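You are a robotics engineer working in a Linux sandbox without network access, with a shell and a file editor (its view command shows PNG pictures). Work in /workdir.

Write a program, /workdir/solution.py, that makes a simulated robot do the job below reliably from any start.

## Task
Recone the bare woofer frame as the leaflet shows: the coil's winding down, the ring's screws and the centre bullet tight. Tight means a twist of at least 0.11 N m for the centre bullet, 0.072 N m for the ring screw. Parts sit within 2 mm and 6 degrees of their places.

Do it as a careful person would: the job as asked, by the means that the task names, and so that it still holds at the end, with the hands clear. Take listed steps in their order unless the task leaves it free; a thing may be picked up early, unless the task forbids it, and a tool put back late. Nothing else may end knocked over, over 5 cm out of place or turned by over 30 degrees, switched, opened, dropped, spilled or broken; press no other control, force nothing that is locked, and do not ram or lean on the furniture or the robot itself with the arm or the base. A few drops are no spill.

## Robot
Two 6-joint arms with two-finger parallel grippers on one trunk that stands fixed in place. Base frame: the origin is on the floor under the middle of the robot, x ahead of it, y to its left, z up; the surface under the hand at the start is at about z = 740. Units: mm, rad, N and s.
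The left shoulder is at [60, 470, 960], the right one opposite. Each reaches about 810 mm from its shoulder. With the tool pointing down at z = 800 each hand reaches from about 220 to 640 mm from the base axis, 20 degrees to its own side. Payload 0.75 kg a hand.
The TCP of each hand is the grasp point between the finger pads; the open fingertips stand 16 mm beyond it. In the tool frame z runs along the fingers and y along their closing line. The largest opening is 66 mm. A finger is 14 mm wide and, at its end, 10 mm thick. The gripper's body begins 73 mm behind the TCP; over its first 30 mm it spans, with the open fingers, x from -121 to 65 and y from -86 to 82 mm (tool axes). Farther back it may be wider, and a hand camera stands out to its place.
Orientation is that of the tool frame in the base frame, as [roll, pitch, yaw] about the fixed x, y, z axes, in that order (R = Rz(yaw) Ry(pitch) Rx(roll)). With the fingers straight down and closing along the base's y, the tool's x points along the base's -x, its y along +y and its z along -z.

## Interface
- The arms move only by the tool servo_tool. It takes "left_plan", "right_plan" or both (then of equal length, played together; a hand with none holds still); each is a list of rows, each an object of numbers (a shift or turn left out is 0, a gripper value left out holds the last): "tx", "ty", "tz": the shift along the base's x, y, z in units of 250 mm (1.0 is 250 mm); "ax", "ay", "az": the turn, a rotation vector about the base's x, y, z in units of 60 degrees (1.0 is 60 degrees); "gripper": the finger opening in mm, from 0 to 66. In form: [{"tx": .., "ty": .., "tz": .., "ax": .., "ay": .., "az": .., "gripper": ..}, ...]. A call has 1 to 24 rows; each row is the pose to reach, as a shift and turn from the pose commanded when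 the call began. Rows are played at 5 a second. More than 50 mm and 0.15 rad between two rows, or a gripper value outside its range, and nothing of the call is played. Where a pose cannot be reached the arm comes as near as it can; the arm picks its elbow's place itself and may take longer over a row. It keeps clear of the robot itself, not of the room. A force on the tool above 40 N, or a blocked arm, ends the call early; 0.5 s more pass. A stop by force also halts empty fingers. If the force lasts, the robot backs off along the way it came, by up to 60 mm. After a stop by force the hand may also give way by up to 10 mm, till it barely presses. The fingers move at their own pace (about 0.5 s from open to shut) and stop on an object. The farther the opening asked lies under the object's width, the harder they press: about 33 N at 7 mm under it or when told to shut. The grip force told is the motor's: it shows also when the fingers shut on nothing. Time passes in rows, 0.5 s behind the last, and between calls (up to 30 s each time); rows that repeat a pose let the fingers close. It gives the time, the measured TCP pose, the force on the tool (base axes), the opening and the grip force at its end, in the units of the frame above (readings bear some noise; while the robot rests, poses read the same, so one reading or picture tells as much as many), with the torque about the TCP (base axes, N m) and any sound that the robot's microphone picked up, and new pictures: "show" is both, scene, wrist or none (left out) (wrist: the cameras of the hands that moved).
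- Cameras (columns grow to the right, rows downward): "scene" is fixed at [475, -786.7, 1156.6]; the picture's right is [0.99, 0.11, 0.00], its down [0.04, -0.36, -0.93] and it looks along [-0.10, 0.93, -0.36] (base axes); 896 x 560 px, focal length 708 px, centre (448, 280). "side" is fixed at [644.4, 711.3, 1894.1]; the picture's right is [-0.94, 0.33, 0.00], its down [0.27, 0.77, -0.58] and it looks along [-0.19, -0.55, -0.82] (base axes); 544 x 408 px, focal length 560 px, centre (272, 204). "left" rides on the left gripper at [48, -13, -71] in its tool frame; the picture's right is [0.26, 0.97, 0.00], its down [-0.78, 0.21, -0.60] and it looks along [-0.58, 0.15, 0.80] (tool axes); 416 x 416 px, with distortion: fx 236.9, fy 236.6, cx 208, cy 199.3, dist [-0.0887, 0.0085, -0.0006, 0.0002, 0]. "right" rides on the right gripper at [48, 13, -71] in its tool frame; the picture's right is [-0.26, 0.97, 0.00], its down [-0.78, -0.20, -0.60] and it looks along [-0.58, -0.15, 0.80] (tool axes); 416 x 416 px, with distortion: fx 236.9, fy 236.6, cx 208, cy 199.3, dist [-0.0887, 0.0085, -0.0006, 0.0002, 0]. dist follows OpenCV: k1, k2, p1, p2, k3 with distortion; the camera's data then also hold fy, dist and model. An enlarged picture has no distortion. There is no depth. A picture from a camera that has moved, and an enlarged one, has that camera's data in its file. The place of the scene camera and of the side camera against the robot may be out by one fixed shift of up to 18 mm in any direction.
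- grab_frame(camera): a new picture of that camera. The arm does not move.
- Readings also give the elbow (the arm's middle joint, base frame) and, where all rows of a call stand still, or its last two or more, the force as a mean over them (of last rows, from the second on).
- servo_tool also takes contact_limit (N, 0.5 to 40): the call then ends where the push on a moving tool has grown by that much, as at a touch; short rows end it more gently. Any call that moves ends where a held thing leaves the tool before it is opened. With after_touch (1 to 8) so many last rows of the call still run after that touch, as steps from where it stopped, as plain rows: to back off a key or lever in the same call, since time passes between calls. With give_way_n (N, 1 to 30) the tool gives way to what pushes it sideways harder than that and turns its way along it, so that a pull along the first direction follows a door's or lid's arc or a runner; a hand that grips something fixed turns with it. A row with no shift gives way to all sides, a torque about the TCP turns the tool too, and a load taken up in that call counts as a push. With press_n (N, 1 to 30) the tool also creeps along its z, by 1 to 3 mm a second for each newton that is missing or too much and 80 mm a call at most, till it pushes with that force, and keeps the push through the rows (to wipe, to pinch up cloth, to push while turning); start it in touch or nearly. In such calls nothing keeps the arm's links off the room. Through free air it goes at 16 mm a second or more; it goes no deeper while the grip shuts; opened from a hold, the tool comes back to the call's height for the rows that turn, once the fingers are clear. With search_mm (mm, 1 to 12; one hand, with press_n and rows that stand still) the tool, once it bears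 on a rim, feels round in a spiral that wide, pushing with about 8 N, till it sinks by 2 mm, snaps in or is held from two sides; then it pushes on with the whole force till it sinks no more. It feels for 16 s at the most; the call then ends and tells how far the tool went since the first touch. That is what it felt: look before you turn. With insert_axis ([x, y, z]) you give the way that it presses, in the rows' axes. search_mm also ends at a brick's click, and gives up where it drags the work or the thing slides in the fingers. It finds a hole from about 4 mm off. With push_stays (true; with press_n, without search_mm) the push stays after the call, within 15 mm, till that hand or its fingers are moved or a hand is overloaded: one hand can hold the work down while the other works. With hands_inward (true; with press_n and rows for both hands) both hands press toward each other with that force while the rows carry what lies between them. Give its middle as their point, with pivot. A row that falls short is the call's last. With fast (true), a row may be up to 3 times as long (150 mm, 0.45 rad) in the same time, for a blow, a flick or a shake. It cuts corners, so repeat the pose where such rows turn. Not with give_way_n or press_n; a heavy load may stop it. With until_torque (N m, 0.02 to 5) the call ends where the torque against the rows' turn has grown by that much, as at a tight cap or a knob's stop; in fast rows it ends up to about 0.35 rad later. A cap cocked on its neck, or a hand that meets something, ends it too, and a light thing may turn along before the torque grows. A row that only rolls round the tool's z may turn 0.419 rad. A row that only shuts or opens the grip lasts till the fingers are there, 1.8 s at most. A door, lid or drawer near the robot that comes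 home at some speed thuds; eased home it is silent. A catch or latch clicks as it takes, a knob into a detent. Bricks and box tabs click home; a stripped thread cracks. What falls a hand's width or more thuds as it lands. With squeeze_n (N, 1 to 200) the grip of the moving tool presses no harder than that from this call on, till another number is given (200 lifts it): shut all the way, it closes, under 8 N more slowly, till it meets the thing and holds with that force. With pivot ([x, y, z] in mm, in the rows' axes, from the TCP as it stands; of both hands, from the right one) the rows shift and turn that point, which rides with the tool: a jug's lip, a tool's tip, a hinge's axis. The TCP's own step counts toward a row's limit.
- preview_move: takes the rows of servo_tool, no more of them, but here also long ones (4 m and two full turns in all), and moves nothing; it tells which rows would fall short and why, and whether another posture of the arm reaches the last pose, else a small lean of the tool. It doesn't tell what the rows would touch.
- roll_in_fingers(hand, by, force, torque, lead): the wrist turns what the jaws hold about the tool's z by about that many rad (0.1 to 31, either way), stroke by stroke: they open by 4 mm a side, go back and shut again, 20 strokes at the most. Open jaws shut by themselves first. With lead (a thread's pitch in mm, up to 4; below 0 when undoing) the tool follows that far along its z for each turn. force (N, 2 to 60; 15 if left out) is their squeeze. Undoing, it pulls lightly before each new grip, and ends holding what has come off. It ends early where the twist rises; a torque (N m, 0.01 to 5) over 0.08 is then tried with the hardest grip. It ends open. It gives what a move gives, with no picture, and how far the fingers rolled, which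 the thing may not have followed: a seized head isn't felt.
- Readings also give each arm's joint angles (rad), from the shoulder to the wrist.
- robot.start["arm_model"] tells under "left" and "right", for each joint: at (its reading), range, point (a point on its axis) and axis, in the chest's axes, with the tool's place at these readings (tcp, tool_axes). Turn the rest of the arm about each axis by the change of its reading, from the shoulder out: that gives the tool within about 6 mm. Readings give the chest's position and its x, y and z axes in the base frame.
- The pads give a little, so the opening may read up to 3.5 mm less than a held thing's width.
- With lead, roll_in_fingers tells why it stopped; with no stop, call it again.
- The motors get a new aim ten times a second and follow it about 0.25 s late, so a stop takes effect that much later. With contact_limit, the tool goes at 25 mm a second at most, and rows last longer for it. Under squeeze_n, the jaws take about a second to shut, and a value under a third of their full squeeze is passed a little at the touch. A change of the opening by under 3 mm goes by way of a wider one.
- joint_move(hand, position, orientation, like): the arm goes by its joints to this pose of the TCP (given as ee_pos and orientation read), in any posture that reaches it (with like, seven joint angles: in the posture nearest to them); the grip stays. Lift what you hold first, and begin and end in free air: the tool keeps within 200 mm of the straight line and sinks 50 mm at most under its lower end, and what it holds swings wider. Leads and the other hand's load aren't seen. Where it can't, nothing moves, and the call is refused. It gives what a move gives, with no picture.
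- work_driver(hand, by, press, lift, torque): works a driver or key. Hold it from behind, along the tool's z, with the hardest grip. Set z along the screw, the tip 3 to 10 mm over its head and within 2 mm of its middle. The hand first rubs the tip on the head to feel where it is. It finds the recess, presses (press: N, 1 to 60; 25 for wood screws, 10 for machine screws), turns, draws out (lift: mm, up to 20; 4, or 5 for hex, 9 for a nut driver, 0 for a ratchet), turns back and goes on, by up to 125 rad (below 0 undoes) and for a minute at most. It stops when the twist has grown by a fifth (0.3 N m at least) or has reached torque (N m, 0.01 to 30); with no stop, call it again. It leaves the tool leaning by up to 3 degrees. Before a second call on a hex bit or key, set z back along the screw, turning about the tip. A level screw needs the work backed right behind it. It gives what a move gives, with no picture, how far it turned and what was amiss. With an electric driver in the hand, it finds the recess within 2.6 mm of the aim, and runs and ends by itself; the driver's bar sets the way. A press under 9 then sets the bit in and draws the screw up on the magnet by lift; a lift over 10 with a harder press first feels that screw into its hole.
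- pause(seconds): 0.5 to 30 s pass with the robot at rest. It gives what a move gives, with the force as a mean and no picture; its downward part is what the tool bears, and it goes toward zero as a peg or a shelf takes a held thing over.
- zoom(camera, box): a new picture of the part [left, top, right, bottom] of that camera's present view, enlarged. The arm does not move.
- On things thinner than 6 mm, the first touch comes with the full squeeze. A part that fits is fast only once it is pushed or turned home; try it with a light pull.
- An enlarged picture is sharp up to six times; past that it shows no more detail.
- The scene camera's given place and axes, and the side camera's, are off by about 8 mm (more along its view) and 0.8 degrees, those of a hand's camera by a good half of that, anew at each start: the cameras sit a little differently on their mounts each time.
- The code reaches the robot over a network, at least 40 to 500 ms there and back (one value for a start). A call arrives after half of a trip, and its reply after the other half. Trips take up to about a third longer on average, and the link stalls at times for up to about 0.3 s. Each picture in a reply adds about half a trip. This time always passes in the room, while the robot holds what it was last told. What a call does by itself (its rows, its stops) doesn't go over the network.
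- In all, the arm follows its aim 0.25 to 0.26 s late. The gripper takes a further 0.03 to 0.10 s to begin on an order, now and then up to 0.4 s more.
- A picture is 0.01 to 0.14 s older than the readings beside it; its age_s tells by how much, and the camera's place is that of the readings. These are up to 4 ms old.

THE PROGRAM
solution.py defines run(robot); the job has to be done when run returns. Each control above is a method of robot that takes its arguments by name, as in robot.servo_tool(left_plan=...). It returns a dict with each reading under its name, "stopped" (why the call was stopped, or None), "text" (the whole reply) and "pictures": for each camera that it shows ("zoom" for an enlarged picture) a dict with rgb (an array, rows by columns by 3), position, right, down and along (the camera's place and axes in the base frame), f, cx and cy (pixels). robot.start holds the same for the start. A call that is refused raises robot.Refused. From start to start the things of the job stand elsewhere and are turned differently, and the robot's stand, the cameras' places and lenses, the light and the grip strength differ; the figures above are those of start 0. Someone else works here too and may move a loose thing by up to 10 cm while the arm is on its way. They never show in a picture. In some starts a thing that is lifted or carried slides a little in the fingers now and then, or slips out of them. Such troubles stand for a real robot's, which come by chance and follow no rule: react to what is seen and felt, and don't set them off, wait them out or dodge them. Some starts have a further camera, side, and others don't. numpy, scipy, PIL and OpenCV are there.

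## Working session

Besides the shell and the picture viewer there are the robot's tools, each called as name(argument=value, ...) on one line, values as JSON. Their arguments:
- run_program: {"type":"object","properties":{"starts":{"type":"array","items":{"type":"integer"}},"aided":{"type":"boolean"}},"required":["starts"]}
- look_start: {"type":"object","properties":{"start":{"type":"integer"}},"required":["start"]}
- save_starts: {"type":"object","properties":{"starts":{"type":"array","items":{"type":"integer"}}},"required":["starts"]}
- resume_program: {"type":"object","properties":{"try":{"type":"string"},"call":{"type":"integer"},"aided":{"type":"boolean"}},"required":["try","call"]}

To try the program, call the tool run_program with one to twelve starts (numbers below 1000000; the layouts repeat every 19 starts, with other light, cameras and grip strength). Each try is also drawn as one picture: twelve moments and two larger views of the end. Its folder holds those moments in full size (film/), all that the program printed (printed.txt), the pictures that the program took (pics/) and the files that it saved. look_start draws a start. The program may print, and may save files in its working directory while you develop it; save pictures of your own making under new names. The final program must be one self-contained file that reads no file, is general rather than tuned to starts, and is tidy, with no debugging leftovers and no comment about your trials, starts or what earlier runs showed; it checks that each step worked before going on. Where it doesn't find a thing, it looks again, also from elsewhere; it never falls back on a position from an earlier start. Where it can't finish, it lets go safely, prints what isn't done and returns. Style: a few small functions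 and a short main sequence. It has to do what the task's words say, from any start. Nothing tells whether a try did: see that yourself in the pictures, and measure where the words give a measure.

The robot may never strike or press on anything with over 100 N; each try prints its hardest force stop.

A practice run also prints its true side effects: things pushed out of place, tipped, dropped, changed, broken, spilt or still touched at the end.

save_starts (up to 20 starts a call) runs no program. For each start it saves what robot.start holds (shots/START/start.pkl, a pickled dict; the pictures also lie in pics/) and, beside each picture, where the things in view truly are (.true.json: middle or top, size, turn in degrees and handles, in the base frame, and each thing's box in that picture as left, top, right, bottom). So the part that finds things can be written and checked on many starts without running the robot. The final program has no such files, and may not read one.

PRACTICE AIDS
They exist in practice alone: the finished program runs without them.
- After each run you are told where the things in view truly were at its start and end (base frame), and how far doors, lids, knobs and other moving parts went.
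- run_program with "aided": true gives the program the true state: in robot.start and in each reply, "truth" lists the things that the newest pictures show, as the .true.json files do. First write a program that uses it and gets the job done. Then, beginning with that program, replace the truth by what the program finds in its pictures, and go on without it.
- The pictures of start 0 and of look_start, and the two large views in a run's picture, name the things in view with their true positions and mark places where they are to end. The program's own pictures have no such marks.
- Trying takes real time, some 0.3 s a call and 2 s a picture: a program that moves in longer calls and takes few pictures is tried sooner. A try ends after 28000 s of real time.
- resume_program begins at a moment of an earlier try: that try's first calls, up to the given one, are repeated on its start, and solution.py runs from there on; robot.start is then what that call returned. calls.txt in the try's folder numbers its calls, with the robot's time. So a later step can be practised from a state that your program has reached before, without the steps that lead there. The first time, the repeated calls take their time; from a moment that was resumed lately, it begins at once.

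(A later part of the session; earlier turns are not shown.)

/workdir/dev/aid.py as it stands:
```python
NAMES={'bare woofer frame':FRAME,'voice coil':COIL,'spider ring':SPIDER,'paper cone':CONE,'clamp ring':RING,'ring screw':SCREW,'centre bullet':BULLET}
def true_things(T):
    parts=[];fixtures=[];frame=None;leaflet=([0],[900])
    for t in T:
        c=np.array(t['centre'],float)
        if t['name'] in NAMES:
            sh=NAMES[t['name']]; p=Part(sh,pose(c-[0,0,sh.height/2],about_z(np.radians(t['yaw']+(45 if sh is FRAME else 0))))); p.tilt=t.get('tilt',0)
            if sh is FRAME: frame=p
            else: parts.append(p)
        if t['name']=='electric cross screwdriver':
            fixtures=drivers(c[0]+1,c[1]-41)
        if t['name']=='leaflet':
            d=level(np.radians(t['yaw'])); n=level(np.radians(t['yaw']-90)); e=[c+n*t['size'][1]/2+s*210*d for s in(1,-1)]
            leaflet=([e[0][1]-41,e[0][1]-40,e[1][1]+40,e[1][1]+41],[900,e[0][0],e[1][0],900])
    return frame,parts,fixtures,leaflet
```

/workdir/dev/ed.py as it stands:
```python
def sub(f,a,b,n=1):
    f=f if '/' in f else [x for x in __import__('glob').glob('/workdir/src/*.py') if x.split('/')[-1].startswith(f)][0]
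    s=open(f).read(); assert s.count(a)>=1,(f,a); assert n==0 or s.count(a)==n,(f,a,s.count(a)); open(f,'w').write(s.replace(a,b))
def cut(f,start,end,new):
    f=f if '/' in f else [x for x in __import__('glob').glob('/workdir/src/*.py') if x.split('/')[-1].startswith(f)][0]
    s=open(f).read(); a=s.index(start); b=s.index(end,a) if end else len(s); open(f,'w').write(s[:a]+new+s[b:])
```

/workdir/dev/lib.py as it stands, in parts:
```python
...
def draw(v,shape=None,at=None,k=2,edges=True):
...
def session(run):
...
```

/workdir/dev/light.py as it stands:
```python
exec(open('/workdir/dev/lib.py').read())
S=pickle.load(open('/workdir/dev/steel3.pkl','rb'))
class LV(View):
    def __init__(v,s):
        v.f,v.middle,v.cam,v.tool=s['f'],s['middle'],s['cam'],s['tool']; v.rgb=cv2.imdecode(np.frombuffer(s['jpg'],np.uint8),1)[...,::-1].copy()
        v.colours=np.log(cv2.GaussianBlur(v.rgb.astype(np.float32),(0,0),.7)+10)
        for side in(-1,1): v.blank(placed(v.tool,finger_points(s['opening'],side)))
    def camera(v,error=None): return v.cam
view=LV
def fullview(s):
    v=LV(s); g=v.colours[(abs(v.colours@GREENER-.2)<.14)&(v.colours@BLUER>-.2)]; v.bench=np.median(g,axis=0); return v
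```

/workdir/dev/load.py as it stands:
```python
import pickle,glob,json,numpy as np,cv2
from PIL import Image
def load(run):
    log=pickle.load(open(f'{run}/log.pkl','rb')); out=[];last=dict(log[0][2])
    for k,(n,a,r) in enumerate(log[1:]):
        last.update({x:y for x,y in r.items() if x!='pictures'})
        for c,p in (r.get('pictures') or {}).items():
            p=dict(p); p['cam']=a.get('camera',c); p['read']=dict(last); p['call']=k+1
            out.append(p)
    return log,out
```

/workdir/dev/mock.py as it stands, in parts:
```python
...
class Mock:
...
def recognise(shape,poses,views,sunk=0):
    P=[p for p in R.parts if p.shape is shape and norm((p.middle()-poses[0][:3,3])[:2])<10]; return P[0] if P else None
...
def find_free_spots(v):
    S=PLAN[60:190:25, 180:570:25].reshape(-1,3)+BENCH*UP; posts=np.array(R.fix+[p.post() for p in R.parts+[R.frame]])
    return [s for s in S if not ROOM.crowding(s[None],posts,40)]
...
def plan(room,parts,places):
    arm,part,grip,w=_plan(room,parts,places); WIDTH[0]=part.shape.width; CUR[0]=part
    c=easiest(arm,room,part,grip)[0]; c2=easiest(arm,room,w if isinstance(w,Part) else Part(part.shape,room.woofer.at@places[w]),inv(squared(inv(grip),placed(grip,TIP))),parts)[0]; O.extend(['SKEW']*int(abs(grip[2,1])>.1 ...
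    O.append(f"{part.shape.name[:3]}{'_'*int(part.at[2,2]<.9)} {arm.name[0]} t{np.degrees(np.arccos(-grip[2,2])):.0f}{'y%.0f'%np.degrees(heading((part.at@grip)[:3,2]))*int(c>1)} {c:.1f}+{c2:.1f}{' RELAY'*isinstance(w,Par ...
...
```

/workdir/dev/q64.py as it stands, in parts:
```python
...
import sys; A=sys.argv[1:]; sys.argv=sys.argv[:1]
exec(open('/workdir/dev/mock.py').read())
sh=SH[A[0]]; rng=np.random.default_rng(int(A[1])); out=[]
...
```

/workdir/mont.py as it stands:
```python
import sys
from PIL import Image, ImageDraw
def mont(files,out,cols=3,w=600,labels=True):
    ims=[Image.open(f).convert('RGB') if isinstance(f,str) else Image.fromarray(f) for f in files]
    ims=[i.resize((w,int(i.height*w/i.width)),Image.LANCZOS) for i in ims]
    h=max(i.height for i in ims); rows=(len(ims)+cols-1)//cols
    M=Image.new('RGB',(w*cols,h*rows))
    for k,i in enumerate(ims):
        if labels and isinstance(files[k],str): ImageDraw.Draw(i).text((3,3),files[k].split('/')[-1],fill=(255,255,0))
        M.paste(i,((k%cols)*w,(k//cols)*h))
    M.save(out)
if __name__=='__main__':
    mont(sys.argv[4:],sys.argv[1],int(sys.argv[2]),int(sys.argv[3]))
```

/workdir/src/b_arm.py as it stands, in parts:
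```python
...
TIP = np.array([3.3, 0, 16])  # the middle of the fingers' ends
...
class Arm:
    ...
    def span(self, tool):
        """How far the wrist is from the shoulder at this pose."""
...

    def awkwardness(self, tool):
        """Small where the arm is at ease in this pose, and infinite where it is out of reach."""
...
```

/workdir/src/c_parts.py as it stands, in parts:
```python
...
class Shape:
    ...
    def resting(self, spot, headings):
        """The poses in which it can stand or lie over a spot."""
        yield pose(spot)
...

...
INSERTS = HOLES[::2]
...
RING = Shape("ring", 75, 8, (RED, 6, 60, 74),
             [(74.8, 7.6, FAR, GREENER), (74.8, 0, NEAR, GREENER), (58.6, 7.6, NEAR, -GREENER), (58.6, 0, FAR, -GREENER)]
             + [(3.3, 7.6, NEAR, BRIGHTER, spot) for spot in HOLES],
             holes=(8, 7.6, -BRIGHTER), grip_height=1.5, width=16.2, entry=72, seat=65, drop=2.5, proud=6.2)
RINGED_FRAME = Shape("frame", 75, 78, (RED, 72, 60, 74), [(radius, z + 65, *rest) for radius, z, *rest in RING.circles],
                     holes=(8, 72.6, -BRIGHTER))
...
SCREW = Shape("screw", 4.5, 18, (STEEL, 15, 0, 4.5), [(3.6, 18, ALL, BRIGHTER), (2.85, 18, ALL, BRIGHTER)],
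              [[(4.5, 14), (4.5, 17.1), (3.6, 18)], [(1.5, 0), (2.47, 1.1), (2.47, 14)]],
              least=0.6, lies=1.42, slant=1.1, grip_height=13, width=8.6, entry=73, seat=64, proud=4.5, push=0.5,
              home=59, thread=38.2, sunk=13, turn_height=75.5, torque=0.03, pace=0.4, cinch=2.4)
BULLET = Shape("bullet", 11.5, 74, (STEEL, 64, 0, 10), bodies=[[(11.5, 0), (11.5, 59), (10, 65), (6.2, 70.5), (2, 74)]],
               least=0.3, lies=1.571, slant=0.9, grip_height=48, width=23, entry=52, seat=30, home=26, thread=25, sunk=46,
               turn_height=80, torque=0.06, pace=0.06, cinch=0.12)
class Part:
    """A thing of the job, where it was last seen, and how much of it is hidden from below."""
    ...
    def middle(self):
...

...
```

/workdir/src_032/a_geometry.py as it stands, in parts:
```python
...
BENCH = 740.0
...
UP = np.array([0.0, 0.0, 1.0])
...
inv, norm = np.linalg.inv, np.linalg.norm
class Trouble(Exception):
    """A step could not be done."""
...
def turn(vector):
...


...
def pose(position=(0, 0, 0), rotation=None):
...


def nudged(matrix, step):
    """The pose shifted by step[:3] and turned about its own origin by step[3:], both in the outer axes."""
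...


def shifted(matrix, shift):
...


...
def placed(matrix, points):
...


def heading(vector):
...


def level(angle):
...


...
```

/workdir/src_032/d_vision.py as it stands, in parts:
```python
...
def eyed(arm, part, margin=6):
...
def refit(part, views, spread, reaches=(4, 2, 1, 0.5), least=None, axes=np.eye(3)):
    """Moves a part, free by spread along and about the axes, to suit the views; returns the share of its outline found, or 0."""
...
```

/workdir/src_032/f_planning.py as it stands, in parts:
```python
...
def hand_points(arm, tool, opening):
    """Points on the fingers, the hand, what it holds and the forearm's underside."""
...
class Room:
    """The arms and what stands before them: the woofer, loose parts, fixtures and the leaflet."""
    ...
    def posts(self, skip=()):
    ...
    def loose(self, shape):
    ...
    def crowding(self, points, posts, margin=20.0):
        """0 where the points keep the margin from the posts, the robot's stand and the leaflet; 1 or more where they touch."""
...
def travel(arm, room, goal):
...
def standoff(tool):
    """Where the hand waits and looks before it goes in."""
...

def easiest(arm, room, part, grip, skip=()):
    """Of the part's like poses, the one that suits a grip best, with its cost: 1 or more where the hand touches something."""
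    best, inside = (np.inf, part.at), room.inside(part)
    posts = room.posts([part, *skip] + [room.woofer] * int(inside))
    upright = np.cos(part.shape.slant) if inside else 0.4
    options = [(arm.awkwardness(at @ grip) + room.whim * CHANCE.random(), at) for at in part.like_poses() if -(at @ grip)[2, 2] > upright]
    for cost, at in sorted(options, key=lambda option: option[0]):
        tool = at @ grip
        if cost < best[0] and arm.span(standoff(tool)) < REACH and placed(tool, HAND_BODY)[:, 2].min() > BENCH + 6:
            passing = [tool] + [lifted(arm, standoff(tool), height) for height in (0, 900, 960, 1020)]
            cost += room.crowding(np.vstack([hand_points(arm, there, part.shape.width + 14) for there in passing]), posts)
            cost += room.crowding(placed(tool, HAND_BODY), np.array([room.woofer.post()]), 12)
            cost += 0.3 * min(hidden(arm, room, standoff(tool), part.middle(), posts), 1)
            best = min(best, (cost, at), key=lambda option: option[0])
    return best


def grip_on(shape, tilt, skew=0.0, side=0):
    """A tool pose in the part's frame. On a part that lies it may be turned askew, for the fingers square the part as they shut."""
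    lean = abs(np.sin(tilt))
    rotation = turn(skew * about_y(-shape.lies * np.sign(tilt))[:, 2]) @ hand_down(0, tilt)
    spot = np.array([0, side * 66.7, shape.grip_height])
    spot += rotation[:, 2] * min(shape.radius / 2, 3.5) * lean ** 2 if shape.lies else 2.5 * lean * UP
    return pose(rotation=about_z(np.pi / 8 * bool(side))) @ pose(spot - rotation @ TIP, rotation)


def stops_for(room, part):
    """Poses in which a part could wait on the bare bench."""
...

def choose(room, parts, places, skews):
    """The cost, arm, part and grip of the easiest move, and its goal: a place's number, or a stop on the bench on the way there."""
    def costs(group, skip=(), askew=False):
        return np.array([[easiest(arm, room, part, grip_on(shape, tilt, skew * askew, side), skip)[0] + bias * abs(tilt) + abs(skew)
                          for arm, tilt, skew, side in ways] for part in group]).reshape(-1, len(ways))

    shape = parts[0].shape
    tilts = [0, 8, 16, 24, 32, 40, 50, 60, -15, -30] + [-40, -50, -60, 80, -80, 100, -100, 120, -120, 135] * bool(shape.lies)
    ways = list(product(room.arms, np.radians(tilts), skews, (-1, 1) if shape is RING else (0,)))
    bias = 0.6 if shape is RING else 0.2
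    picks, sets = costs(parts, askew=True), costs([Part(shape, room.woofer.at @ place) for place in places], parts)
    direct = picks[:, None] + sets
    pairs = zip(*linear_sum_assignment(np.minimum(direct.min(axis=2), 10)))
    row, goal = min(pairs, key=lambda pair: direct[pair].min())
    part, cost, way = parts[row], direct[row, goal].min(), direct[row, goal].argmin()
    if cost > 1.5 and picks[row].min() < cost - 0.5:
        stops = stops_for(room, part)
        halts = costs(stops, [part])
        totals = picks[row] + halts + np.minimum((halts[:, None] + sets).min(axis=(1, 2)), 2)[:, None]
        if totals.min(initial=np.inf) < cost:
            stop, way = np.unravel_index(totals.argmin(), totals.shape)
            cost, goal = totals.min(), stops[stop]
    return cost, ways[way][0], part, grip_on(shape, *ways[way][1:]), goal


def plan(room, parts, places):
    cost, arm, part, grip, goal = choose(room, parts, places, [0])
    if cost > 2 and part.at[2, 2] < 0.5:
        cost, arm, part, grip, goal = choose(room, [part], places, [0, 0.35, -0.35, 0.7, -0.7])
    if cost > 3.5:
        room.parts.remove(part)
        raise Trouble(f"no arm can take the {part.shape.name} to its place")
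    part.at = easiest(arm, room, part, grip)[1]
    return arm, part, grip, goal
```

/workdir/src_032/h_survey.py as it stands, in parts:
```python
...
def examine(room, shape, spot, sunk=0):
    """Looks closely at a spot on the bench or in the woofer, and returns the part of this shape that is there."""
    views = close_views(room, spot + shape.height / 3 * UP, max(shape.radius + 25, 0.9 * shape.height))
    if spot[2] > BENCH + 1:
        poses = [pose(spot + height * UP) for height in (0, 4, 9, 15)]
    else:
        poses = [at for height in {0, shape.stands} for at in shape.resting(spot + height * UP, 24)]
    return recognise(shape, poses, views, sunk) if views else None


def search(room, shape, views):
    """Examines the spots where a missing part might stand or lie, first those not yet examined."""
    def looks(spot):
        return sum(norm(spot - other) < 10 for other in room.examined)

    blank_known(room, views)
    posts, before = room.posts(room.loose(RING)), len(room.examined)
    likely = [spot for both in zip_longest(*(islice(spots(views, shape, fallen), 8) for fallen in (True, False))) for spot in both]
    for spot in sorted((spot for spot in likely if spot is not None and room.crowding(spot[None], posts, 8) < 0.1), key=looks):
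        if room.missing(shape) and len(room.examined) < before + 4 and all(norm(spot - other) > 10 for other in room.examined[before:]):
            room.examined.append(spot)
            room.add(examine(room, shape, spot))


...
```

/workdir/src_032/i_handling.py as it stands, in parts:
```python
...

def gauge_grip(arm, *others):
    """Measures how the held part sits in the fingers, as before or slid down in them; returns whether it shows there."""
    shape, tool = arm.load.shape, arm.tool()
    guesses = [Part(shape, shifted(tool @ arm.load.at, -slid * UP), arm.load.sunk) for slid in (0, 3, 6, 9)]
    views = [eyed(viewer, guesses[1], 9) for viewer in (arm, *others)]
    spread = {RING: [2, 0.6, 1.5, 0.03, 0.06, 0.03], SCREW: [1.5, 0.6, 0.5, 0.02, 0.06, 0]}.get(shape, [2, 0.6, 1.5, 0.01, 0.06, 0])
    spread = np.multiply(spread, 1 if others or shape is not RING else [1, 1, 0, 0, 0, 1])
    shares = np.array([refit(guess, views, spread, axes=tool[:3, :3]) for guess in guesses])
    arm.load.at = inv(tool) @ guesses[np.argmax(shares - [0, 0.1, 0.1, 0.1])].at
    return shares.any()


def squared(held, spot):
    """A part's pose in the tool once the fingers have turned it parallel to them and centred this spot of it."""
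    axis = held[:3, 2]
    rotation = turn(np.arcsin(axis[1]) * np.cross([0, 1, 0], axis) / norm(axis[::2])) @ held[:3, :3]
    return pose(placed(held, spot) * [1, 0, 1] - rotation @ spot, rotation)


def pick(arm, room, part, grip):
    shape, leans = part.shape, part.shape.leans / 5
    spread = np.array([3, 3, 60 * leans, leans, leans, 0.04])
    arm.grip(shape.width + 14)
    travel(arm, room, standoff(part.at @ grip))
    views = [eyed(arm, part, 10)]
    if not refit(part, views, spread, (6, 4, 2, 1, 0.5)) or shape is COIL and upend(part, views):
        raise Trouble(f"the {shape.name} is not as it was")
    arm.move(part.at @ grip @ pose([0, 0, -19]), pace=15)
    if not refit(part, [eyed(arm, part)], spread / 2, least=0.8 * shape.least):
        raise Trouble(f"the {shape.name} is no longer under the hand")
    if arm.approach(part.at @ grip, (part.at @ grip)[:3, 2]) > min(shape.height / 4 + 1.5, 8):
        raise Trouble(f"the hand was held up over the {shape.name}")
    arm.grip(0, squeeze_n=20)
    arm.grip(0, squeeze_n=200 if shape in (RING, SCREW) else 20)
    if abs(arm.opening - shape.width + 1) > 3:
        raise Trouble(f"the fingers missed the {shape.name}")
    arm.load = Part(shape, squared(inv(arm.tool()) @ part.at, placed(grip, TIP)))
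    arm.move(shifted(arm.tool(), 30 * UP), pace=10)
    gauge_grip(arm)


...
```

```bash
cd /workdir; cat > /tmp/e2.py <<'EOF'
exec(open('/workdir/dev/ed.py').read())
cut('i','def gauge_grip','def pick','''def gauge_grip(arm, *others):
    """Measures how the held part sits in the fingers, as before or slid or tipped in them; returns whether it shows there."""
    shape, tool = arm.load.shape, arm.tool()
    before, pinch = tool @ arm.load.at, pose(shape.grip_height * UP)
    poses = [shifted(before, -slid * UP) for slid in (0, 3, 6, 9)]
    poses += [nudged(before @ pinch, np.r_[0, 0, 0, tipped * tool[:3, 0]]) @ inv(pinch) for tipped in (-0.08, 0.08) if shape is SCREW]
    guesses = [Part(shape, at, arm.load.sunk) for at in poses]
    views = [eyed(viewer, guesses[1], 9) for viewer in (arm, *others)]
    spread = {RING: [2, 0.6, 1.5, 0.03, 0.06, 0.03], SCREW: [1.5, 0.6, 0.5, 0.02, 0.06, 0]}.get(shape, [2, 0.6, 1.5, 0.01, 0.06, 0])
    spread = np.multiply(spread, 1 if others or shape is not RING else [1, 1, 0, 0, 0, 1])
    shares = np.array([refit(guess, views, spread, axes=tool[:3, :3]) for guess in guesses])
    arm.load.at = inv(tool) @ guesses[np.argmax(shares - [0, 0.1, 0.1, 0.1, 0.02, 0.02][:len(shares)])].at
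    return shares.any()


def pinched(shape, held, spot):
    """A part's pose in the tool once the fingers have centred this spot of it. They square the wide parts, and tip a screw on its end."""
    axis, spot_held = held[:3, 2], placed(held, spot)
    lean = spot_held[1] / shape.grip_height if shape is SCREW else np.arcsin(axis[1])
    rotation = turn(lean * np.cross([0, 1, 0], axis) / norm(axis[::2])) @ held[:3, :3]
    return pose(spot_held * [1, 0, 1] - rotation @ spot, rotation)


''')
EOF
python3 /tmp/e2.py
cat > dev/q76.py <<'EOF'
exec(open('/workdir/dev/light.py').read())
D=pickle.load(open('dev/gauge.pkl','rb'))
tilt=lambda at:np.degrees(np.arccos(min(1,at[2,2])))
def pivoted(held):
    head=placed(held,[0,0,15.5]); tip=held[:3,3]; R=turn(np.cross(head-tip,head*[1,0,1]-tip)/15.5**2)@held[:3,:3]
    return pose(head*[1,0,1]-R@[0,0,15.5],R)
def gauge(held,s,tips,pen):
    tool=s['tool']; before,pinch=tool@held,pose(13*UP)
    poses=[before]+[nudged(before@pinch,np.r_[0,0,0,t*tool[:3,0]])@inv(pinch) for t in tips]
    G=[Part(SCREW,a) for a in poses]; v=view(s)
    sh=np.array([refit(g,[v],np.array([1.5,.6,.5,.02,.06,0]),axes=tool[:3,:3]) for g in G]); i=np.argmax(sh-np.r_[0,[pen]*len(tips)])
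    return G[i].at,sh[i]
res={}
for name,prior,tips,pen in (('pivot',pivoted,(),0),('pinch15.5',lambda h:pinched(SCREW,h,np.array([0,0,15.5])),(),0),('pinch13',lambda h:pinched(SCREW,h,np.array([0,0,13.])),(),0),('tips.02',lambda h:pinched(SCREW,h,np.array([0,0,13.])),(-.08,.08),.02),('tips.06',lambda h:pinched(SCREW,h,np.array([0,0,13.])),(-.08,.08),.06)):
    E=[]
    for d in D:
        held=prior(inv(d['grip'])@d['before']); row=[]
        for s in d['views'][:3]:
            at,q=gauge(held,s,tips,pen); held=inv(s['tool'])@at
            row.append((tilt(at),s['truth'].get('tilt',0) if s['truth'] else np.nan,q,np.degrees(np.arcsin(held[1,2]))))
        E.append(row)
    res[name]=E; e=np.array([r[-1][0]-r[-1][1] for r in E]); print(name,'rms',np.sqrt(np.nanmean(e**2)).round(2),'share',np.mean([r[-1][2] for r in E]).round(2),flush=True)
for i,d in enumerate(D):
    h=inv(d['grip'])@d['before']
    print(d['run'][9:],d['pick'],'y0 %.1f lean %3.0f'%(placed(h,[0,0,15.5])[1],np.degrees(np.arctan2(-h[0,2],-h[2,2]))),'true',res['pivot'][i][-1][1],' | '.join('%.0f (%.0f) %.2f'%(res[k][i][-1][0],res[k][i][-1][3],res[k][i][-1][2]) for k in res))
EOF
export OMP_NUM_THREADS=1 OPENBLAS_NUM_THREADS=1; time python3 dev/q76.py
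```

```text
pivot rms 1.01 share 0.9
pinch15.5 rms 1.35 share 0.89
pinch13 rms 1.14 share 0.88
tips.02 rms 1.03 share 0.9
tips.06 rms 0.65 share 0.9
57 463 y0 1.8 lean  -0 true 5 5 (-5) 0.92 | 5 (-5) 0.92 | 5 (-5) 0.92 | 5 (-5) 0.93 | 5 (-5) 0.93
57 524 y0 1.1 lean  17 true 0 0 (-5) 0.94 | 0 (-5) 0.94 | 0 (-5) 0.94 | 0 (-5) 0.94 | 0 (-5) 0.94
57 568 y0 -1.6 lean -30 true 3 4 (6) 1.00 | 5 (7) 1.00 | 5 (7) 1.00 | 5 (7) 1.00 | 5 (7) 1.00
57 720 y0 0.4 lean  32 true 1 1 (-2) 0.92 | 1 (-2) 0.92 | 1 (-2) 0.92 | 1 (-2) 0.92 | 1 (-2) 0.92
59 378 y0 0.5 lean  -0 true 1 0 (-2) 0.80 | 0 (-2) 0.80 | 0 (-2) 0.81 | 0 (-2) 0.81 | 0 (-2) 0.81
59 435 y0 -0.6 lean   8 true 0 0 (2) 0.85 | 0 (2) 0.85 | 0 (2) 0.85 | 0 (2) 0.85 | 0 (2) 0.85
59 480 y0 -0.1 lean -15 true 1 1 (-0) 0.90 | 1 (-0) 0.87 | 1 (-0) 0.90 | 1 (-0) 0.90 | 1 (-0) 0.90
59 578 y0 -0.9 lean  16 true 0 5 (4) 0.67 | 4 (3) 0.69 | 4 (3) 0.69 | 0 (-1) 0.85 | 0 (-1) 0.85
60 309 y0 1.5 lean  -0 true 3 4 (-5) 0.83 | 4 (-5) 0.82 | 4 (-5) 0.85 | 4 (-5) 0.85 | 4 (-5) 0.85
60 400 y0 0.0 lean  16 true 0 0 (-1) 0.94 | 0 (-1) 0.94 | 0 (-1) 0.94 | 0 (-1) 0.94 | 0 (-1) 0.94
60 441 y0 -0.2 lean  32 true 1 1 (0) 0.92 | 1 (0) 0.93 | 1 (0) 0.92 | 1 (0) 0.92 | 1 (0) 0.92
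60 491 y0 1.0 lean -30 true 18 16 (17) 0.86 | 15 (16) 0.89 | 18 (19) 0.87 | 22 (22) 0.92 | 18 (19) 0.87
64 295 y0 -0.4 lean  -0 true 1 0 (1) 0.92 | 0 (1) 0.92 | 0 (1) 0.92 | 0 (1) 0.92 | 0 (1) 0.92
64 340 y0 1.7 lean   0 true 1 1 (-2) 0.90 | 2 (-3) 0.86 | 1 (-2) 0.93 | 1 (-2) 0.90 | 1 (-2) 0.91
64 383 y0 -0.2 lean   8 true 1 0 (-1) 0.94 | 0 (-1) 0.94 | 0 (-1) 0.94 | 0 (-1) 0.94 | 0 (-1) 0.94
64 428 y0 0.6 lean  24 true 1 1 (-2) 0.96 | 1 (-2) 0.96 | 1 (-2) 0.96 | 1 (-2) 0.96 | 1 (-2) 0.96
65 307 y0 -1.0 lean   0 true 1 1 (2) 0.90 | 3 (4) 0.77 | 3 (4) 0.77 | 1 (2) 0.91 | 1 (2) 0.91
65 351 y0 2.6 lean  -0 true 8 8 (-8) 0.89 | 8 (-9) 0.89 | 10 (-11) 0.83 | 8 (-8) 0.88 | 8 (-8) 0.88
65 410 y0 0.4 lean   8 true 0 1 (-1) 0.94 | 1 (-1) 0.94 | 1 (-1) 0.94 | 1 (-1) 0.94 | 1 (-1) 0.94
65 456 y0 -1.0 lean  -0 true 0 1 (2) 0.74 | 2 (3) 0.75 | 2 (3) 0.74 | 0 (1) 0.87 | 0 (1) 0.87
66 405 y0 0.4 lean   8 true 0 0 (-2) 0.91 | 0 (-2) 0.93 | 0 (-2) 0.91 | 0 (-2) 0.91 | 0 (-2) 0.91
66 447 y0 -0.7 lean   8 true 0 0 (1) 0.96 | 0 (1) 0.96 | 0 (1) 0.96 | 0 (1) 0.96 | 0 (1) 0.96
66 492 y0 1.0 lean -15 true 3 2 (-4) 0.89 | 2 (-4) 0.88 | 2 (-4) 0.88 | 3 (-4) 0.91 | 2 (-4) 0.88
66 537 y0 0.8 lean 100 true 79 78 (-3) 0.67 | 78 (-4) 0.69 | 80 (-4) 0.00 | 80 (-4) 0.00 | 80 (-4) 0.00
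66 568 y0 -0.1 lean -30 true 0 1 (2) 0.95 | 1 (2) 0.96 | 1 (2) 0.96 | 1 (2) 0.96 | 1 (2) 0.96
67 607 y0 1.0 lean   0 true 1 1 (-1) 0.96 | 3 (-5) 0.78 | 3 (-5) 0.77 | 1 (-1) 0.96 | 1 (-1) 0.96
67 652 y0 1.1 lean  -0 true 3 2 (-4) 0.88 | 2 (-4) 0.89 | 2 (-4) 0.88 | 2 (-4) 0.88 | 2 (-4) 0.88
67 698 y0 1.7 lean   8 true 6 5 (-5) 0.96 | 5 (-5) 0.96 | 5 (-5) 0.96 | 5 (-5) 0.96 | 5 (-5) 0.96
67 742 y0 0.0 lean  16 true 1 1 (-1) 0.95 | 1 (-1) 0.95 | 1 (-1) 0.95 | 1 (-1) 0.95 | 1 (-1) 0.95
68 350 y0 -0.6 lean  -0 true 0 0 (1) 0.86 | 0 (1) 0.86 | 0 (1) 0.86 | 0 (1) 0.86 | 0 (1) 0.86
68 395 y0 0.4 lean  -0 true 0 0 (0) 0.86 | 0 (0) 0.84 | 0 (0) 0.88 | 0 (0) 0.88 | 0 (0) 0.88
68 549 y0 0.4 lean  -0 true 0 0 (1) 0.92 | 0 (1) 0.90 | 0 (1) 0.91 | 0 (1) 0.91 | 0 (1) 0.91
69 492 y0 0.8 lean   0 true 0 0 (-2) 0.90 | 0 (-2) 0.90 | 0 (-2) 0.90 | 0 (-2) 0.90 | 0 (-2) 0.90
69 536 y0 0.2 lean  24 true 1 1 (0) 0.98 | 1 (0) 0.98 | 1 (0) 0.98 | 1 (0) 0.98 | 1 (0) 0.98
69 580 y0 -0.1 lean  16 true 0 0 (-1) 0.98 | 0 (-1) 0.96 | 0 (-1) 0.96 | 0 (-1) 0.96 | 0 (-1) 0.96
69 622 y0 1.9 lean -30 true 1 3 (-4) 1.00 | 4 (-4) 1.00 | 3 (-4) 1.00 | 2 (-3) 1.00 | 3 (-4) 1.00
72 443 y0 -0.7 lean  -0 true 0 0 (2) 0.88 | 0 (2) 0.87 | 0 (2) 0.89 | 0 (2) 0.91 | 0 (2) 0.91
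72 489 y0 -0.1 lean  16 true 1 1 (0) 0.96 | 1 (0) 0.97 | 1 (0) 0.97 | 1 (0) 0.97 | 1 (0) 0.97
72 535 y0 -0.3 lean  24 true 0 0 (2) 0.93 | 0 (2) 0.94 | 0 (2) 0.94 | 0 (2) 0.94 | 0 (2) 0.94
72 598 y0 1.1 lean -30 true 1 2 (-3) 0.99 | 3 (-3) 0.98 | 3 (-3) 0.99 | 3 (-3) 0.99 | 3 (-3) 0.99
73 313 y0 0.3 lean  -0 true 2 2 (-2) 0.93 | 2 (-2) 0.93 | 2 (-2) 0.93 | 2 (-2) 0.93 | 2 (-2) 0.93
73 358 y0 0.8 lean   0 true 1 1 (-2) 0.93 | 3 (-5) 0.81 | 1 (-2) 0.93 | 1 (-2) 0.93 | 1 (-2) 0.93
73 406 y0 1.7 lean   0 true 0 3 (-4) 0.67 | 5 (-5) 0.72 | 3 (-4) 0.63 | 0 (-1) 0.78 | 0 (-1) 0.78
73 450 y0 0.3 lean  16 true 0 0 (-1) 0.96 | 0 (-1) 0.96 | 0 (-1) 0.96 | 0 (-1) 0.96 | 0 (-1) 0.96
75 300 y0 -0.5 lean  -0 true 1 1 (1) 0.80 | 1 (1) 0.83 | 1 (1) 0.81 | 6 (7) 0.88 | 1 (1) 0.81
75 343 y0 0.0 lean   8 true 0 0 (1) 0.96 | 0 (1) 0.96 | 0 (1) 0.96 | 0 (1) 0.96 | 0 (1) 0.96
75 387 y0 -0.7 lean  16 true 0 0 (2) 0.90 | 1 (2) 0.92 | 1 (2) 0.92 | 1 (2) 0.92 | 1 (2) 0.92
75 435 y0 -0.0 lean  16 true 0 0 (-0) 0.98 | 0 (-0) 0.98 | 0 (-0) 0.98 | 0 (-0) 0.98 | 0 (-0) 0.98
real	1m45.747s
user	1m45.159s
sys	0m0.390s
```

```bash
cd /workdir; cat > /tmp/e3.py <<'EOF'
exec(open('/workdir/dev/ed.py').read())
sub('i','''    shares = np.array([refit(guess, views, spread, axes=tool[:3, :3]) for guess in guesses])
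    arm.load.at = inv(tool) @ guesses[np.argmax(shares - [0, 0.1, 0.1, 0.1, 0.02, 0.02][:len(shares)])].at
    return shares.any()
''','''    shares = [refit(guess, views, spread, axes=tool[:3, :3]) for guess in guesses]
    arm.load.at = inv(tool) @ guesses[np.argmax([shares[0] + 0.1] + shares[1:])].at
    return any(shares)
''')
sub('i','''    arm.grip(shape.width + 14)
    travel(arm, room, standoff(part.at @ grip))''','''    arm.grip(breadth(shape, grip) + 14)
    travel(arm, room, standoff(part.at @ grip))''')
sub('i','''    if abs(arm.opening - shape.width + 1) > 3:
        raise Trouble(f"the fingers missed the {shape.name}")
    arm.load = Part(shape, squared(inv''','''    if not shape.width - 4 < arm.opening < breadth(shape, grip) + 2:
        raise Trouble(f"the fingers missed the {shape.name}")
    arm.load = Part(shape, pinched(shape, inv''')
sub('f','''def easiest(arm''','''def breadth(shape, grip):
    """How much room a part takes between the fingers."""
    return shape.width + shape.height * abs(grip[2, 1])


def easiest(arm''')
sub('f','hand_points(arm, there, part.shape.width + 14) for there in passing','hand_points(arm, there, breadth(part.shape, grip) + 14) for there in passing')
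sub('f','''On a part that lies it may be turned askew, for the fingers square the part as they shut."""''','''On a part that lies it may be turned askew."""''')
cut('f','def choose','''    if cost > 3.5''','''def choose(room, parts, places, skews):
    """The cost, arm, part and grip of the easiest move, and its goal: a place's number, or a stop on the bench on the way there."""
    def costs(group, skip=()):
        return np.array([[easiest(arm, room, part, grip_on(shape, tilt, skew, side), skip)[0] + bias * abs(tilt) + abs(skew)
                          for arm, tilt, skew, side in ways] for part in group]).reshape(-1, len(ways))

    shape = parts[0].shape
    tilts = [0, 8, 16, 24, 32, 40, 50, 60, -15, -30] + [-40, -50, -60, 80, -80, 100, -100, 120, -120, 135] * bool(shape.lies)
    ways = list(product(room.arms, np.radians(tilts), skews, (-1, 1) if shape is RING else (0,)))
    bias = 0.6 if shape is RING else 0.2
    picks, sets = costs(parts), costs([Part(shape, room.woofer.at @ place) for place in places], parts)
    # A screw must not go in askew, nor with the camera right over its head.
    sets += [np.inf if skew else 1.0 * (-0.75 < tilt < 0) for _, tilt, skew, _ in ways] if shape is SCREW else 0
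    direct = picks[:, None] + sets
    pairs = zip(*linear_sum_assignment(np.minimum(direct.min(axis=2), 10)))
    row, goal = min(pairs, key=lambda pair: direct[pair].min())
    part, cost, way = parts[row], direct[row, goal].min(), direct[row, goal].argmin()
    if cost > 1.5 and picks[row].min() < cost - 0.5:
        stops = stops_for(room, part)
        halts = costs(stops, [part])
        totals = picks[row] + halts + np.minimum((halts[:, None] + sets).min(axis=(1, 2)), 2)[:, None]
        if totals.min(initial=np.inf) < cost:
            stop, way = np.unravel_index(totals.argmin(), totals.shape)
            cost, goal = totals.min(), stops[stop]
    return cost, ways[way][0], part, grip_on(shape, *ways[way][1:]), goal


def plan(room, parts, places):
    cost, arm, part, grip, goal = choose(room, parts, places, [0])
    if cost > 2 and part.at[2, 2] < 0.5:
        cost, arm, part, grip, goal = choose(room, [part], places, np.arange(-4, 5) * 0.35)
''')
sub('/workdir/dev/mock.py',"inv(squared(inv(grip),placed(grip,TIP)))","inv(pinched(part.shape,inv(grip),placed(grip,TIP)))")
EOF
python3 /tmp/e3.py; export OMP_NUM_THREADS=1 OPENBLAS_NUM_THREADS=1; (time python3 dev/q64.py screw 1 14) > /tmp/a1.txt 2>&1 & (time python3 dev/q64.py screw 2 14) > /tmp/a2.txt 2>&1; wait; cat /tmp/a1.txt /tmp/a2.txt
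```

```text
8 [ 491. -274.] scr_ r t120 0.1+0.1 RELAY | scr_ r t60 0.2+0.1 9
4 [592.  21.] FAIL 85
15 [402. -36.] scr_ r t80 0.1+0.0 RELAY | scr_ r t50 0.0+0.1 12
18 [388. 174.] scr_ l t50 0.1+0.0 1
0 [ 459. -202.] SKEW | scr_ r t99 0.9+0.0 RELAY | scr_ r t50 0.0+0.1 69
14 [ 304. -243.] scr_ r t50 0.1+0.1 1
13 [ 491. -179.] scr_ r t50y-30 1.2+0.1 1
6 [ 285. -100.] scr_ r t80 0.1+0.0 RELAY | scr_ r t50 0.0+0.1 9
16 [437. -92.] scr_ r t80 0.1+0.0 RELAY | scr_ r t50 0.0+0.1 10
4 [424. -83.] scr_ r t60y165 1.2+0.1 1
1 [604.  24.] SKEW | scr_ l t111 0.2+0.1 RELAY | scr_ l t50 0.1+0.1 65
16 [363. 153.] scr_ l t50 0.1+0.1 1
4 [ 419. -145.] scr_ r t80 0.0+0.0 RELAY | scr_ r t50 0.1+0.1 9
11 [431. -16.] scr_ r t80 0.8+0.0 RELAY | scr_ r t50 0.0+0.1 10

real	4m44.183s
user	4m42.142s
sys	0m0.231s
15 [444.  26.] scr_ r t50 0.2+0.1 1
18 [431. 171.] scr_ l t50 0.1+0.1 1
5 [508.  18.] SKEW | scr_ r t35 0.7+0.0 RELAY | scr l t16 0.1+0.0 93
17 [298.  58.] scr_ r t60 0.0+0.1 1
13 [613.  87.] scr_ l t50 0.1+0.1 1
18 [362. 190.] scr_ l t80 0.0+0.0 RELAY | scr_ l t50 0.1+0.1 14
8 [ 276. -174.] scr_ r t80 0.1+0.0 RELAY | scr_ r t50 0.0+0.1 10
1 [466. 145.] scr_ l t60 0.1+0.1 1
4 [492. 206.] scr_ l t60 0.2+0.0 1
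5 [482. -85.] scr_ r t80 0.2+0.0 RELAY | scr_ r t50 0.0+0.1 12
14 [413. 119.] scr_ l t80 0.1+0.0 RELAY | scr_ l t50 0.0+0.1 10
14 [409. 104.] scr_ l t100 0.1+0.0 RELAY | scr_ l t50 0.1+0.1 11
7 [304. 185.] scr_ l t50 0.0+0.1 1
1 [547. 174.] scr_ l t50 0.4+0.1 1

real	2m38.245s
user	2m33.335s
sys	0m0.273s
```

```bash
cd /workdir; grep -n "< examine screw\|< plan\|TROUBLE" runs/032_start68/out.txt | tail -12 | cut -c1-200; python3 - <<'EOF'
import pickle,numpy as np
T=pickle.load(open('/workdir/runs/032_start68/tags.pkl','rb'))
np.set_printoptions(precision=2,suppress=True)
X=[t for t in T if 'recognise' in t[0] and 'screw' in t[0] and float(t[0].split()[-1])>0.6]
for t in X[-3:]: print(t[0],t[1],t[2][:3,3],t[2][:3,2])
pickle.dump(X[-1][2],open('/tmp/at68.pkl','wb'))
EOF
```

```text
427:< plan left screw [444.5  67.  749. ] t0 tilt 0 span 560 place 0
508:< examine screw [395.2  99.7 812.9] t0
527:< examine screw [564.3 -78.3 743.4] t80
529:< TROUBLE plan no arm can take the screw to its place
548:< examine screw [564.4 -78.  744. ] t81
550:< TROUBLE plan no arm can take the screw to its place
575:< examine screw [564.1 -78.1 744. ] t81
577:< TROUBLE plan no arm can take the screw to its place
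621:< examine screw [563.6 -78.  744. ] t79
623:< TROUBLE plan no arm can take the screw to its place
679:< examine screw [564.6 -78.4 743.4] t80
681:< TROUBLE plan no arm can take the screw to its place
recognise/s screw 0.71 1229 [563.48 -87.22 741.84] [0.12 0.98 0.17]
recognise/s screw 0.71 1234 [563.48 -87.22 741.84] [0.12 0.98 0.17]
recognise/s screw 0.71 1239 [563.48 -87.22 741.84] [0.12 0.98 0.17]
```

```bash
cd /workdir; cat > dev/q77.py <<'EOF'
import sys; sys.argv=sys.argv[:1]
exec(open('/workdir/dev/mock.py').read())
R=Mock(11); room=Room(R); O=[]; sh=SCREW
room.woofer,room.fixtures,room.leaflet=R.frame,R.fix,R.leaf
R.parts=[p for p in R.parts if p.shape in(SCREW,BULLET)]; room.woofer.shape=RINGED_FRAME
room.parts=list(R.parts); room.free=find_free_spots(0); p=room.loose(sh)[0]; p.at=pickle.load(open('/tmp/at68.pkl','rb')); print(np.round(R.fix))
for step in range(3):
    arm,part,grip,w=plan(room,[p],[pose(INSERTS[0]+sh.seat*UP)]); print(grip.round(2),(part.at@grip).round(2))
    if not isinstance(w,Part): break
    room.parts.remove(p); p=w; room.parts.append(p)
print(O)
EOF
cat > dev/q78.py <<'EOF'
exec(open('/workdir/dev/lib.py').read())
log,arms,F,V,tags=session('032_start57')
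views=[V[c] for c in (609,614,618)]
for t in tags:
    if t[1] in (609,614,618): print(t[0],t[1],t[2][:3,3])
import time
spot=[t for t in tags if t[1]==609][0][2][:3,3].copy()
W=[t for t in tags if t[0].startswith('watch_woofer frame') and t[1]<609][-1][2]
spot=min((placed(W,h+64*UP) for h in INSERTS),key=lambda s:norm(s-spot)); print(spot)
for leans in ([np.zeros(3)],0.3*level(np.arange(8)*np.pi/4),0.2*level(np.arange(8)*np.pi/4)):
  for hs in ((0,4,9,15),(4,9)):
    t0=time.time(); p=recognise(SCREW,[pose(spot+h*UP,turn(l)) for h in hs for l in leans],views,13)
    print(p and (p.middle(),p.at[:3,2],np.degrees(np.arccos(p.at[2,2])),refit(p,views,np.zeros(6)+1e-6,(.5,))),time.time()-t0)
print([ (t['centre'],t.get('tilt')) for t in log[618][2].get('truth',[]) if 'screw' in t['name']])
if p: cv2.imwrite('v/a.png',np.hstack([draw(v,SCREW,p.at,1) for v in views])[...,::-1])
EOF
export OMP_NUM_THREADS=1 OPENBLAS_NUM_THREADS=1; python3 dev/q77.py > /tmp/a1.txt 2>&1 & python3 dev/q78.py; wait; cat /tmp/a1.txt
```

```text
recognise/s screw 0.00 609 [320.11 -87.69 803.03]
recognise/s screw 0.00 614 [320.11 -87.69 803.03]
recognise/s screw 0.00 618 [320.11 -87.69 803.03]
recognise/s screw 0.00 609 [319.91 -81.29 807.08]
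recognise/s screw 0.00 614 [319.91 -81.29 807.08]
recognise/s screw 0.00 618 [319.91 -81.29 807.08]
recognise/s screw 0.00 609 [331.2  -81.44 819.  ]
recognise/s screw 0.00 614 [331.2  -81.44 819.  ]
recognise/s screw 0.00 618 [331.2  -81.44 819.  ]
recognise/s screw 0.00 609 [333.   -84.14 813.  ]
recognise/s screw 0.00 614 [333.   -84.14 813.  ]
recognise/s screw 0.00 618 [333.   -84.14 813.  ]
[319.5  -90.44 804.  ]
None 3.8983407020568848
None 2.134969711303711
(array([319.94, -89.45, 812.51]), array([0.04, 0.35, 0.93]), np.float64(20.788914703523275), np.float64(0.8765060240963856)) 11.018699169158936
None 7.310545444488525
(array([319.94, -89.39, 812.49]), array([0.04, 0.35, 0.94]), np.float64(20.408442684572147), np.float64(0.8554216867469879)) 10.88157844543457
None 7.156200885772705
[([416.0, -79.0, 813.0], 0), ([405.0, 16.0, 813.0], 0), ([472.0, -54.0, 749.0], 0), ([322.0, -89.0, 812.0], 21), ([549.0, -248.0, 899.0], 0), ([550.0, -248.0, 795.0], None), ([550.0, -334.0, 841.0], 1)]
[[ 500. -239.  811.    0.   36.   95.]
 [ 500. -198.  967.    8.   15.   15.]
 [ 494. -198.  856.    6.   26.    0.]
 [ 500. -284.  938.   18.    0.    0.]]
Traceback (most recent call last):
  File "/workdir/dev/q77.py", line 8, in <module>
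    arm,part,grip,w=plan(room,[p],[pose(INSERTS[0]+sh.seat*UP)]); print(grip.round(2),(part.at@grip).round(2))
                    ~~~~^^^^^^^^^^^^^^^^^^^^^^^^^^^^^^^^^^^^^^^^
  File "<string>", line 66, in plan
  File "/workdir/src/f_planning.py", line 199, in plan
    raise Trouble(f"no arm can take the {part.shape.name} to its place")
Trouble: no arm can take the screw to its place
```

```bash
cd /workdir; grep -n "< survey" runs/032_start68/out.txt | cut -c1-700; cat > dev/q77.py <<'EOF'
import sys; sys.argv=sys.argv[:1]
exec(open('/workdir/dev/mock.py').read())
R=Mock(11); room=Room(R); O=[]; sh=SCREW
room.woofer,room.fixtures,room.leaflet=R.frame,R.fix,R.leaf
R.parts=[p for p in R.parts if p.shape in(SCREW,BULLET)]; room.woofer.shape=RINGED_FRAME
room.parts=list(R.parts); room.free=find_free_spots(0); p=room.loose(sh)[0]; p.at=pickle.load(open('/tmp/at68.pkl','rb')); print(np.round(R.fix),R.frame.at[:3,3],[q.middle().round() for q in room.parts])
rows=[]
for arm in room.arms:
  for tilt in [0,8,16,24,32,40,50,60,70,80,90,100,110,120,135,150,-15,-30,-40,-50,-60,-70,-80,-90,-100,-110,-120,-135]:
    for skew in np.arange(-4,5)*.35:
        g=grip_on(sh,np.radians(tilt),skew); c,at=easiest(arm,room,p,g); T=at@g
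        if c<50: rows.append((c,arm.name,tilt,round(skew,2),round(np.degrees(np.arccos(-T[2,2]))),round(np.degrees(heading(T[:3,2]))),round(arm.span(T)),round(arm.awkwardness(T),2),[round(room.crowding(hand_points(arm,T,30),q[None]),2) for q in room.posts([p])]))
for r in sorted(rows)[:16]: print(r)
print(len(stops_for(room,p)),[s.middle().round() for s in stops_for(room,p)[::7]])
EOF
export OMP_NUM_THREADS=1 OPENBLAS_NUM_THREADS=1; python3 dev/q77.py 2>&1 | sed 's/np.float64//g'
```

```text
14:< survey [('cone', [430.0, 291.0, 755.0]), ('spider', [280.0, 274.0, 754.0]), ('coil', [417.0, 181.0, 760.0]), ('ring', [319.0, -138.0, 744.0]), ('bullet', [490.0, 84.0, 777.0]), ('screw', [299.0, -240.0, 749.0]), ('screw', [484.0, 194.0, 749.0]), ('screw', [444.0, 67.0, 749.0]), ('screw', [538.0, -4.0, 749.0]), [[500.0, -239.0, 811.0, 0.0, 36.0, 95.0]], np.float64(570.5), 23]
[[ 500. -239.  811.    0.   36.   95.]
 [ 500. -198.  967.    8.   15.   15.]
 [ 494. -198.  856.    6.   26.    0.]
 [ 500. -284.  938.   18.    0.    0.]] [343.  54. 740.] [array([490.,  83., 777.]), array([565., -78., 743.]), array([446.,  66., 749.]), array([487., 193., 749.]), array([538.,  -5., 749.])]
((0.9509730985309869), 'right', -30, (1.4), 50, -16, 566, (0.1), [(0.74), (0.04), (0.04), (0.04), (0.04), (0.04), (0.04), (0.05), (0.04)])
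((1.0236047355482605), 'right', -40, (1.4), 40, -16, 574, (0.17), [(0.77), (0.06), (0.06), (0.06), (0.06), (0.06), (0.06), (0.08), (0.06)])
((1.130603551373932), 'right', -50, (1.4), 30, -15, 586, (0.36), [(0.74), (0.09), (0.09), (0.09), (0.09), (0.09), (0.09), (0.09), (0.09)])
((2.477517477414815), 'right', -100, (-1.4), 17, 8, 585, (0.34), [(1.36), (0.39), (0.16), (0.16), (0.16), (0.16), (0.16), (0.16), (0.16)])
((3.057429512042532), 'right', 110, (-1.4), 27, 6, 564, (0.05), [(2.67), (0.34), (0.12), (0.12), (0.12), (0.12), (0.12), (0.12), (0.12)])
((4.443809965835394), 'right', 100, (-1.05), 18, 29, 580, (0.21), [(1.8), (1.24), (1.21), (1.2), (1.2), (1.2), (1.2), (1.2), (1.2)])
((5.390817480959811), 'right', 100, (-1.4), 17, 8, 590, (0.43), [(1.98), (1.63), (1.43), (1.43), (1.43), (1.43), (1.43), (1.43), (1.43)])
((5.838788025256362), 'right', -110, (-1.4), 27, 6, 559, (0.05), [(5.45), (0.35), (0.13), (0.13), (0.13), (0.13), (0.13), (0.13), (0.13)])
((7.75907197289898), 'right', 50, (1.4), 30, -15, 584, (0.32), [(0.75), (0.09), (0.09), (0.09), (0.09), (0.09), (0.09), (0.09), (2.62)])
((8.414243803466931), 'right', -100, (-1.05), 18, 29, 574, (0.16), [(1.93), (1.75), (1.2), (0.48), (0.48), (0.48), (0.48), (0.48), (0.48)])
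((8.491949131425576), 'right', -120, (-1.4), 37, 5, 538, (0.05), [(8.11), (0.3), (0.1), (0.1), (0.1), (0.1), (0.1), (0.1), (0.1)])
((8.550110405224485), 'right', 120, (-1.4), 37, 5, 541, (0.04), [(8.18), (0.3), (0.09), (0.09), (0.09), (0.09), (0.09), (0.09), (0.09)])
((11.831583516486923), 'right', 100, (-0.7), 19, 49, 578, (0.18), [(6.01), (3.76), (2.74), (2.74), (2.74), (2.74), (2.74), (2.74), (2.74)])
((12.221519489832817), 'right', 110, (-1.05), 28, 27, 547, (0.01), [(3.16), (1.97), (1.18), (0.41), (0.41), (0.41), (0.41), (0.41), (0.41)])
((12.45953853439186), 'right', 110, (-0.7), 29, 47, 544, (0.01), [(6.15), (5.57), (0.75), (0.75), (0.75), (0.75), (0.75), (0.75), (0.75)])
((17.34220342905174), 'right', -110, (-1.05), 28, 27, 542, (0.05), [(6.15), (6.66), (2.11), (0.42), (0.42), (0.42), (0.42), (0.42), (0.42)])
42 [array([ 290., -290.,  749.]), array([478., 272., 749.]), array([440., -28., 749.]), array([290., 160., 749.]), array([ 290., -102.,  749.]), array([440., 122., 749.])]
```

```bash
cd /workdir; cat > /tmp/e4.py <<'EOF'
exec(open('/workdir/dev/ed.py').read())
sub('f','bias * abs(tilt) + abs(skew)\n','bias * abs(tilt) + abs(skew) / 3\n')
cut('h','''    if spot[2] > BENCH + 1:''','''def search''','''    if not views:
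        return None
    if spot[2] < BENCH + 1:
        return recognise(shape, [at for height in {0, shape.stands} for at in shape.resting(spot + height * UP, 24)], views)
    upright = [pose(spot + height * UP) for height in (0, 4, 9, 15)]
    leaning = [pose(at[:3, 3], turn(0.25 * level(angle))) for at in upright for angle in np.pi / 4 * np.arange(8)]
    return recognise(shape, upright, views, sunk) or recognise(shape, leaning, views, sunk)


''')
EOF
python3 /tmp/e4.py; sed -i 's/^rows=\[\]/for step in range(3):\n    arm,part,grip,w=plan(room,[p],[pose(INSERTS[0]+sh.seat*UP)])\n    if not isinstance(w,Part): break\n    room.parts.remove(p); p=w; room.parts.append(p)\nprint(O); sys.exit()\nrows=[]/' dev/q77.py; export OMP_NUM_THREADS=1 OPENBLAS_NUM_THREADS=1; python3 dev/q77.py > /tmp/a1.txt 2>&1 & python3 dev/mock.py 0 3 11 2>&1; wait; cat /tmp/a1.txt
```

```text
0 coi l t8 0.0+0.0 | spi l t8 0.0+0.0 | con l t8 0.0+0.0 | rin r t0 0.0+0.0 | scr r t0 0.1+0.0 | scr l t16 0.0+0.0 | scr r t32 0.1+0.0 | scr r t40 0.1+0.0 | [r 3.6 t0 s465] | [l 3.6 t0 s530] | [r 3.6 t0 s532] | [l 3.6 t0 s572] | bul r t50y-42 2.3+0.1 | [r 3.6 t0 s533] 
    sim 1551 calls 793 sights 26 span 585 worst (3.36, 'bullet', ['approach', 'pick'], array([ 597., -176.,  799.])) cpu 92
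3 coi l t16 0.0+0.0 | spi l t16 0.0+0.0 | con l t16 0.0+0.0 | rin r t0 0.0+0.0 | scr l t0 0.0+0.0 | scr r t0 0.0+0.0 | scr l t8 0.0+0.0 | scr l t24 0.0+0.0 | [r 3.6 t0 s488] | [l 3.6 t0 s545] | [r 3.6 t0 s559] | DRAW 23 | [l 3.6 t0 s568] | bul l t32 0.0+0.0 | [r 3.6 t0 s561] 
    sim 1572 calls 808 sights 26 span 581 worst (0.09, 'bullet', ['insert', 'carry'], array([377., -10., 880.])) cpu 56
11 coi l t0 0.0+0.0 | spi l t0 0.0+0.0 | con l t0 0.0+0.0 | rin r t0 0.0+0.0 | scr r t0 0.0+0.0 | scr l t0 0.0+0.0 | scr r t32 0.0+0.0 | scr l t0 0.8+0.0 | [l 3.6 t0 s443] | [l 3.6 t0 s500] | [l 3.6 t0 s525] | [l 3.6 t0 s575] | bul l t8 0.0+0.0 | [l 3.6 t0 s509] 
    sim 1489 calls 768 sights 26 span 587 worst (0.06, 'bullet', ['insert', 'carry'], array([342.,  55., 882.])) cpu 56
[[ 500. -239.  811.    0.   36.   95.]
 [ 500. -198.  967.    8.   15.   15.]
 [ 494. -198.  856.    6.   26.    0.]
 [ 500. -284.  938.   18.    0.    0.]] [343.  54. 740.] [array([490.,  83., 777.]), array([565., -78., 743.]), array([446.,  66., 749.]), array([487., 193., 749.]), array([538.,  -5., 749.])]
['SKEW', 'scr_ r t77y-16 1.0+0.1 RELAY', 'scr_ r t50 0.1+0.0']
```

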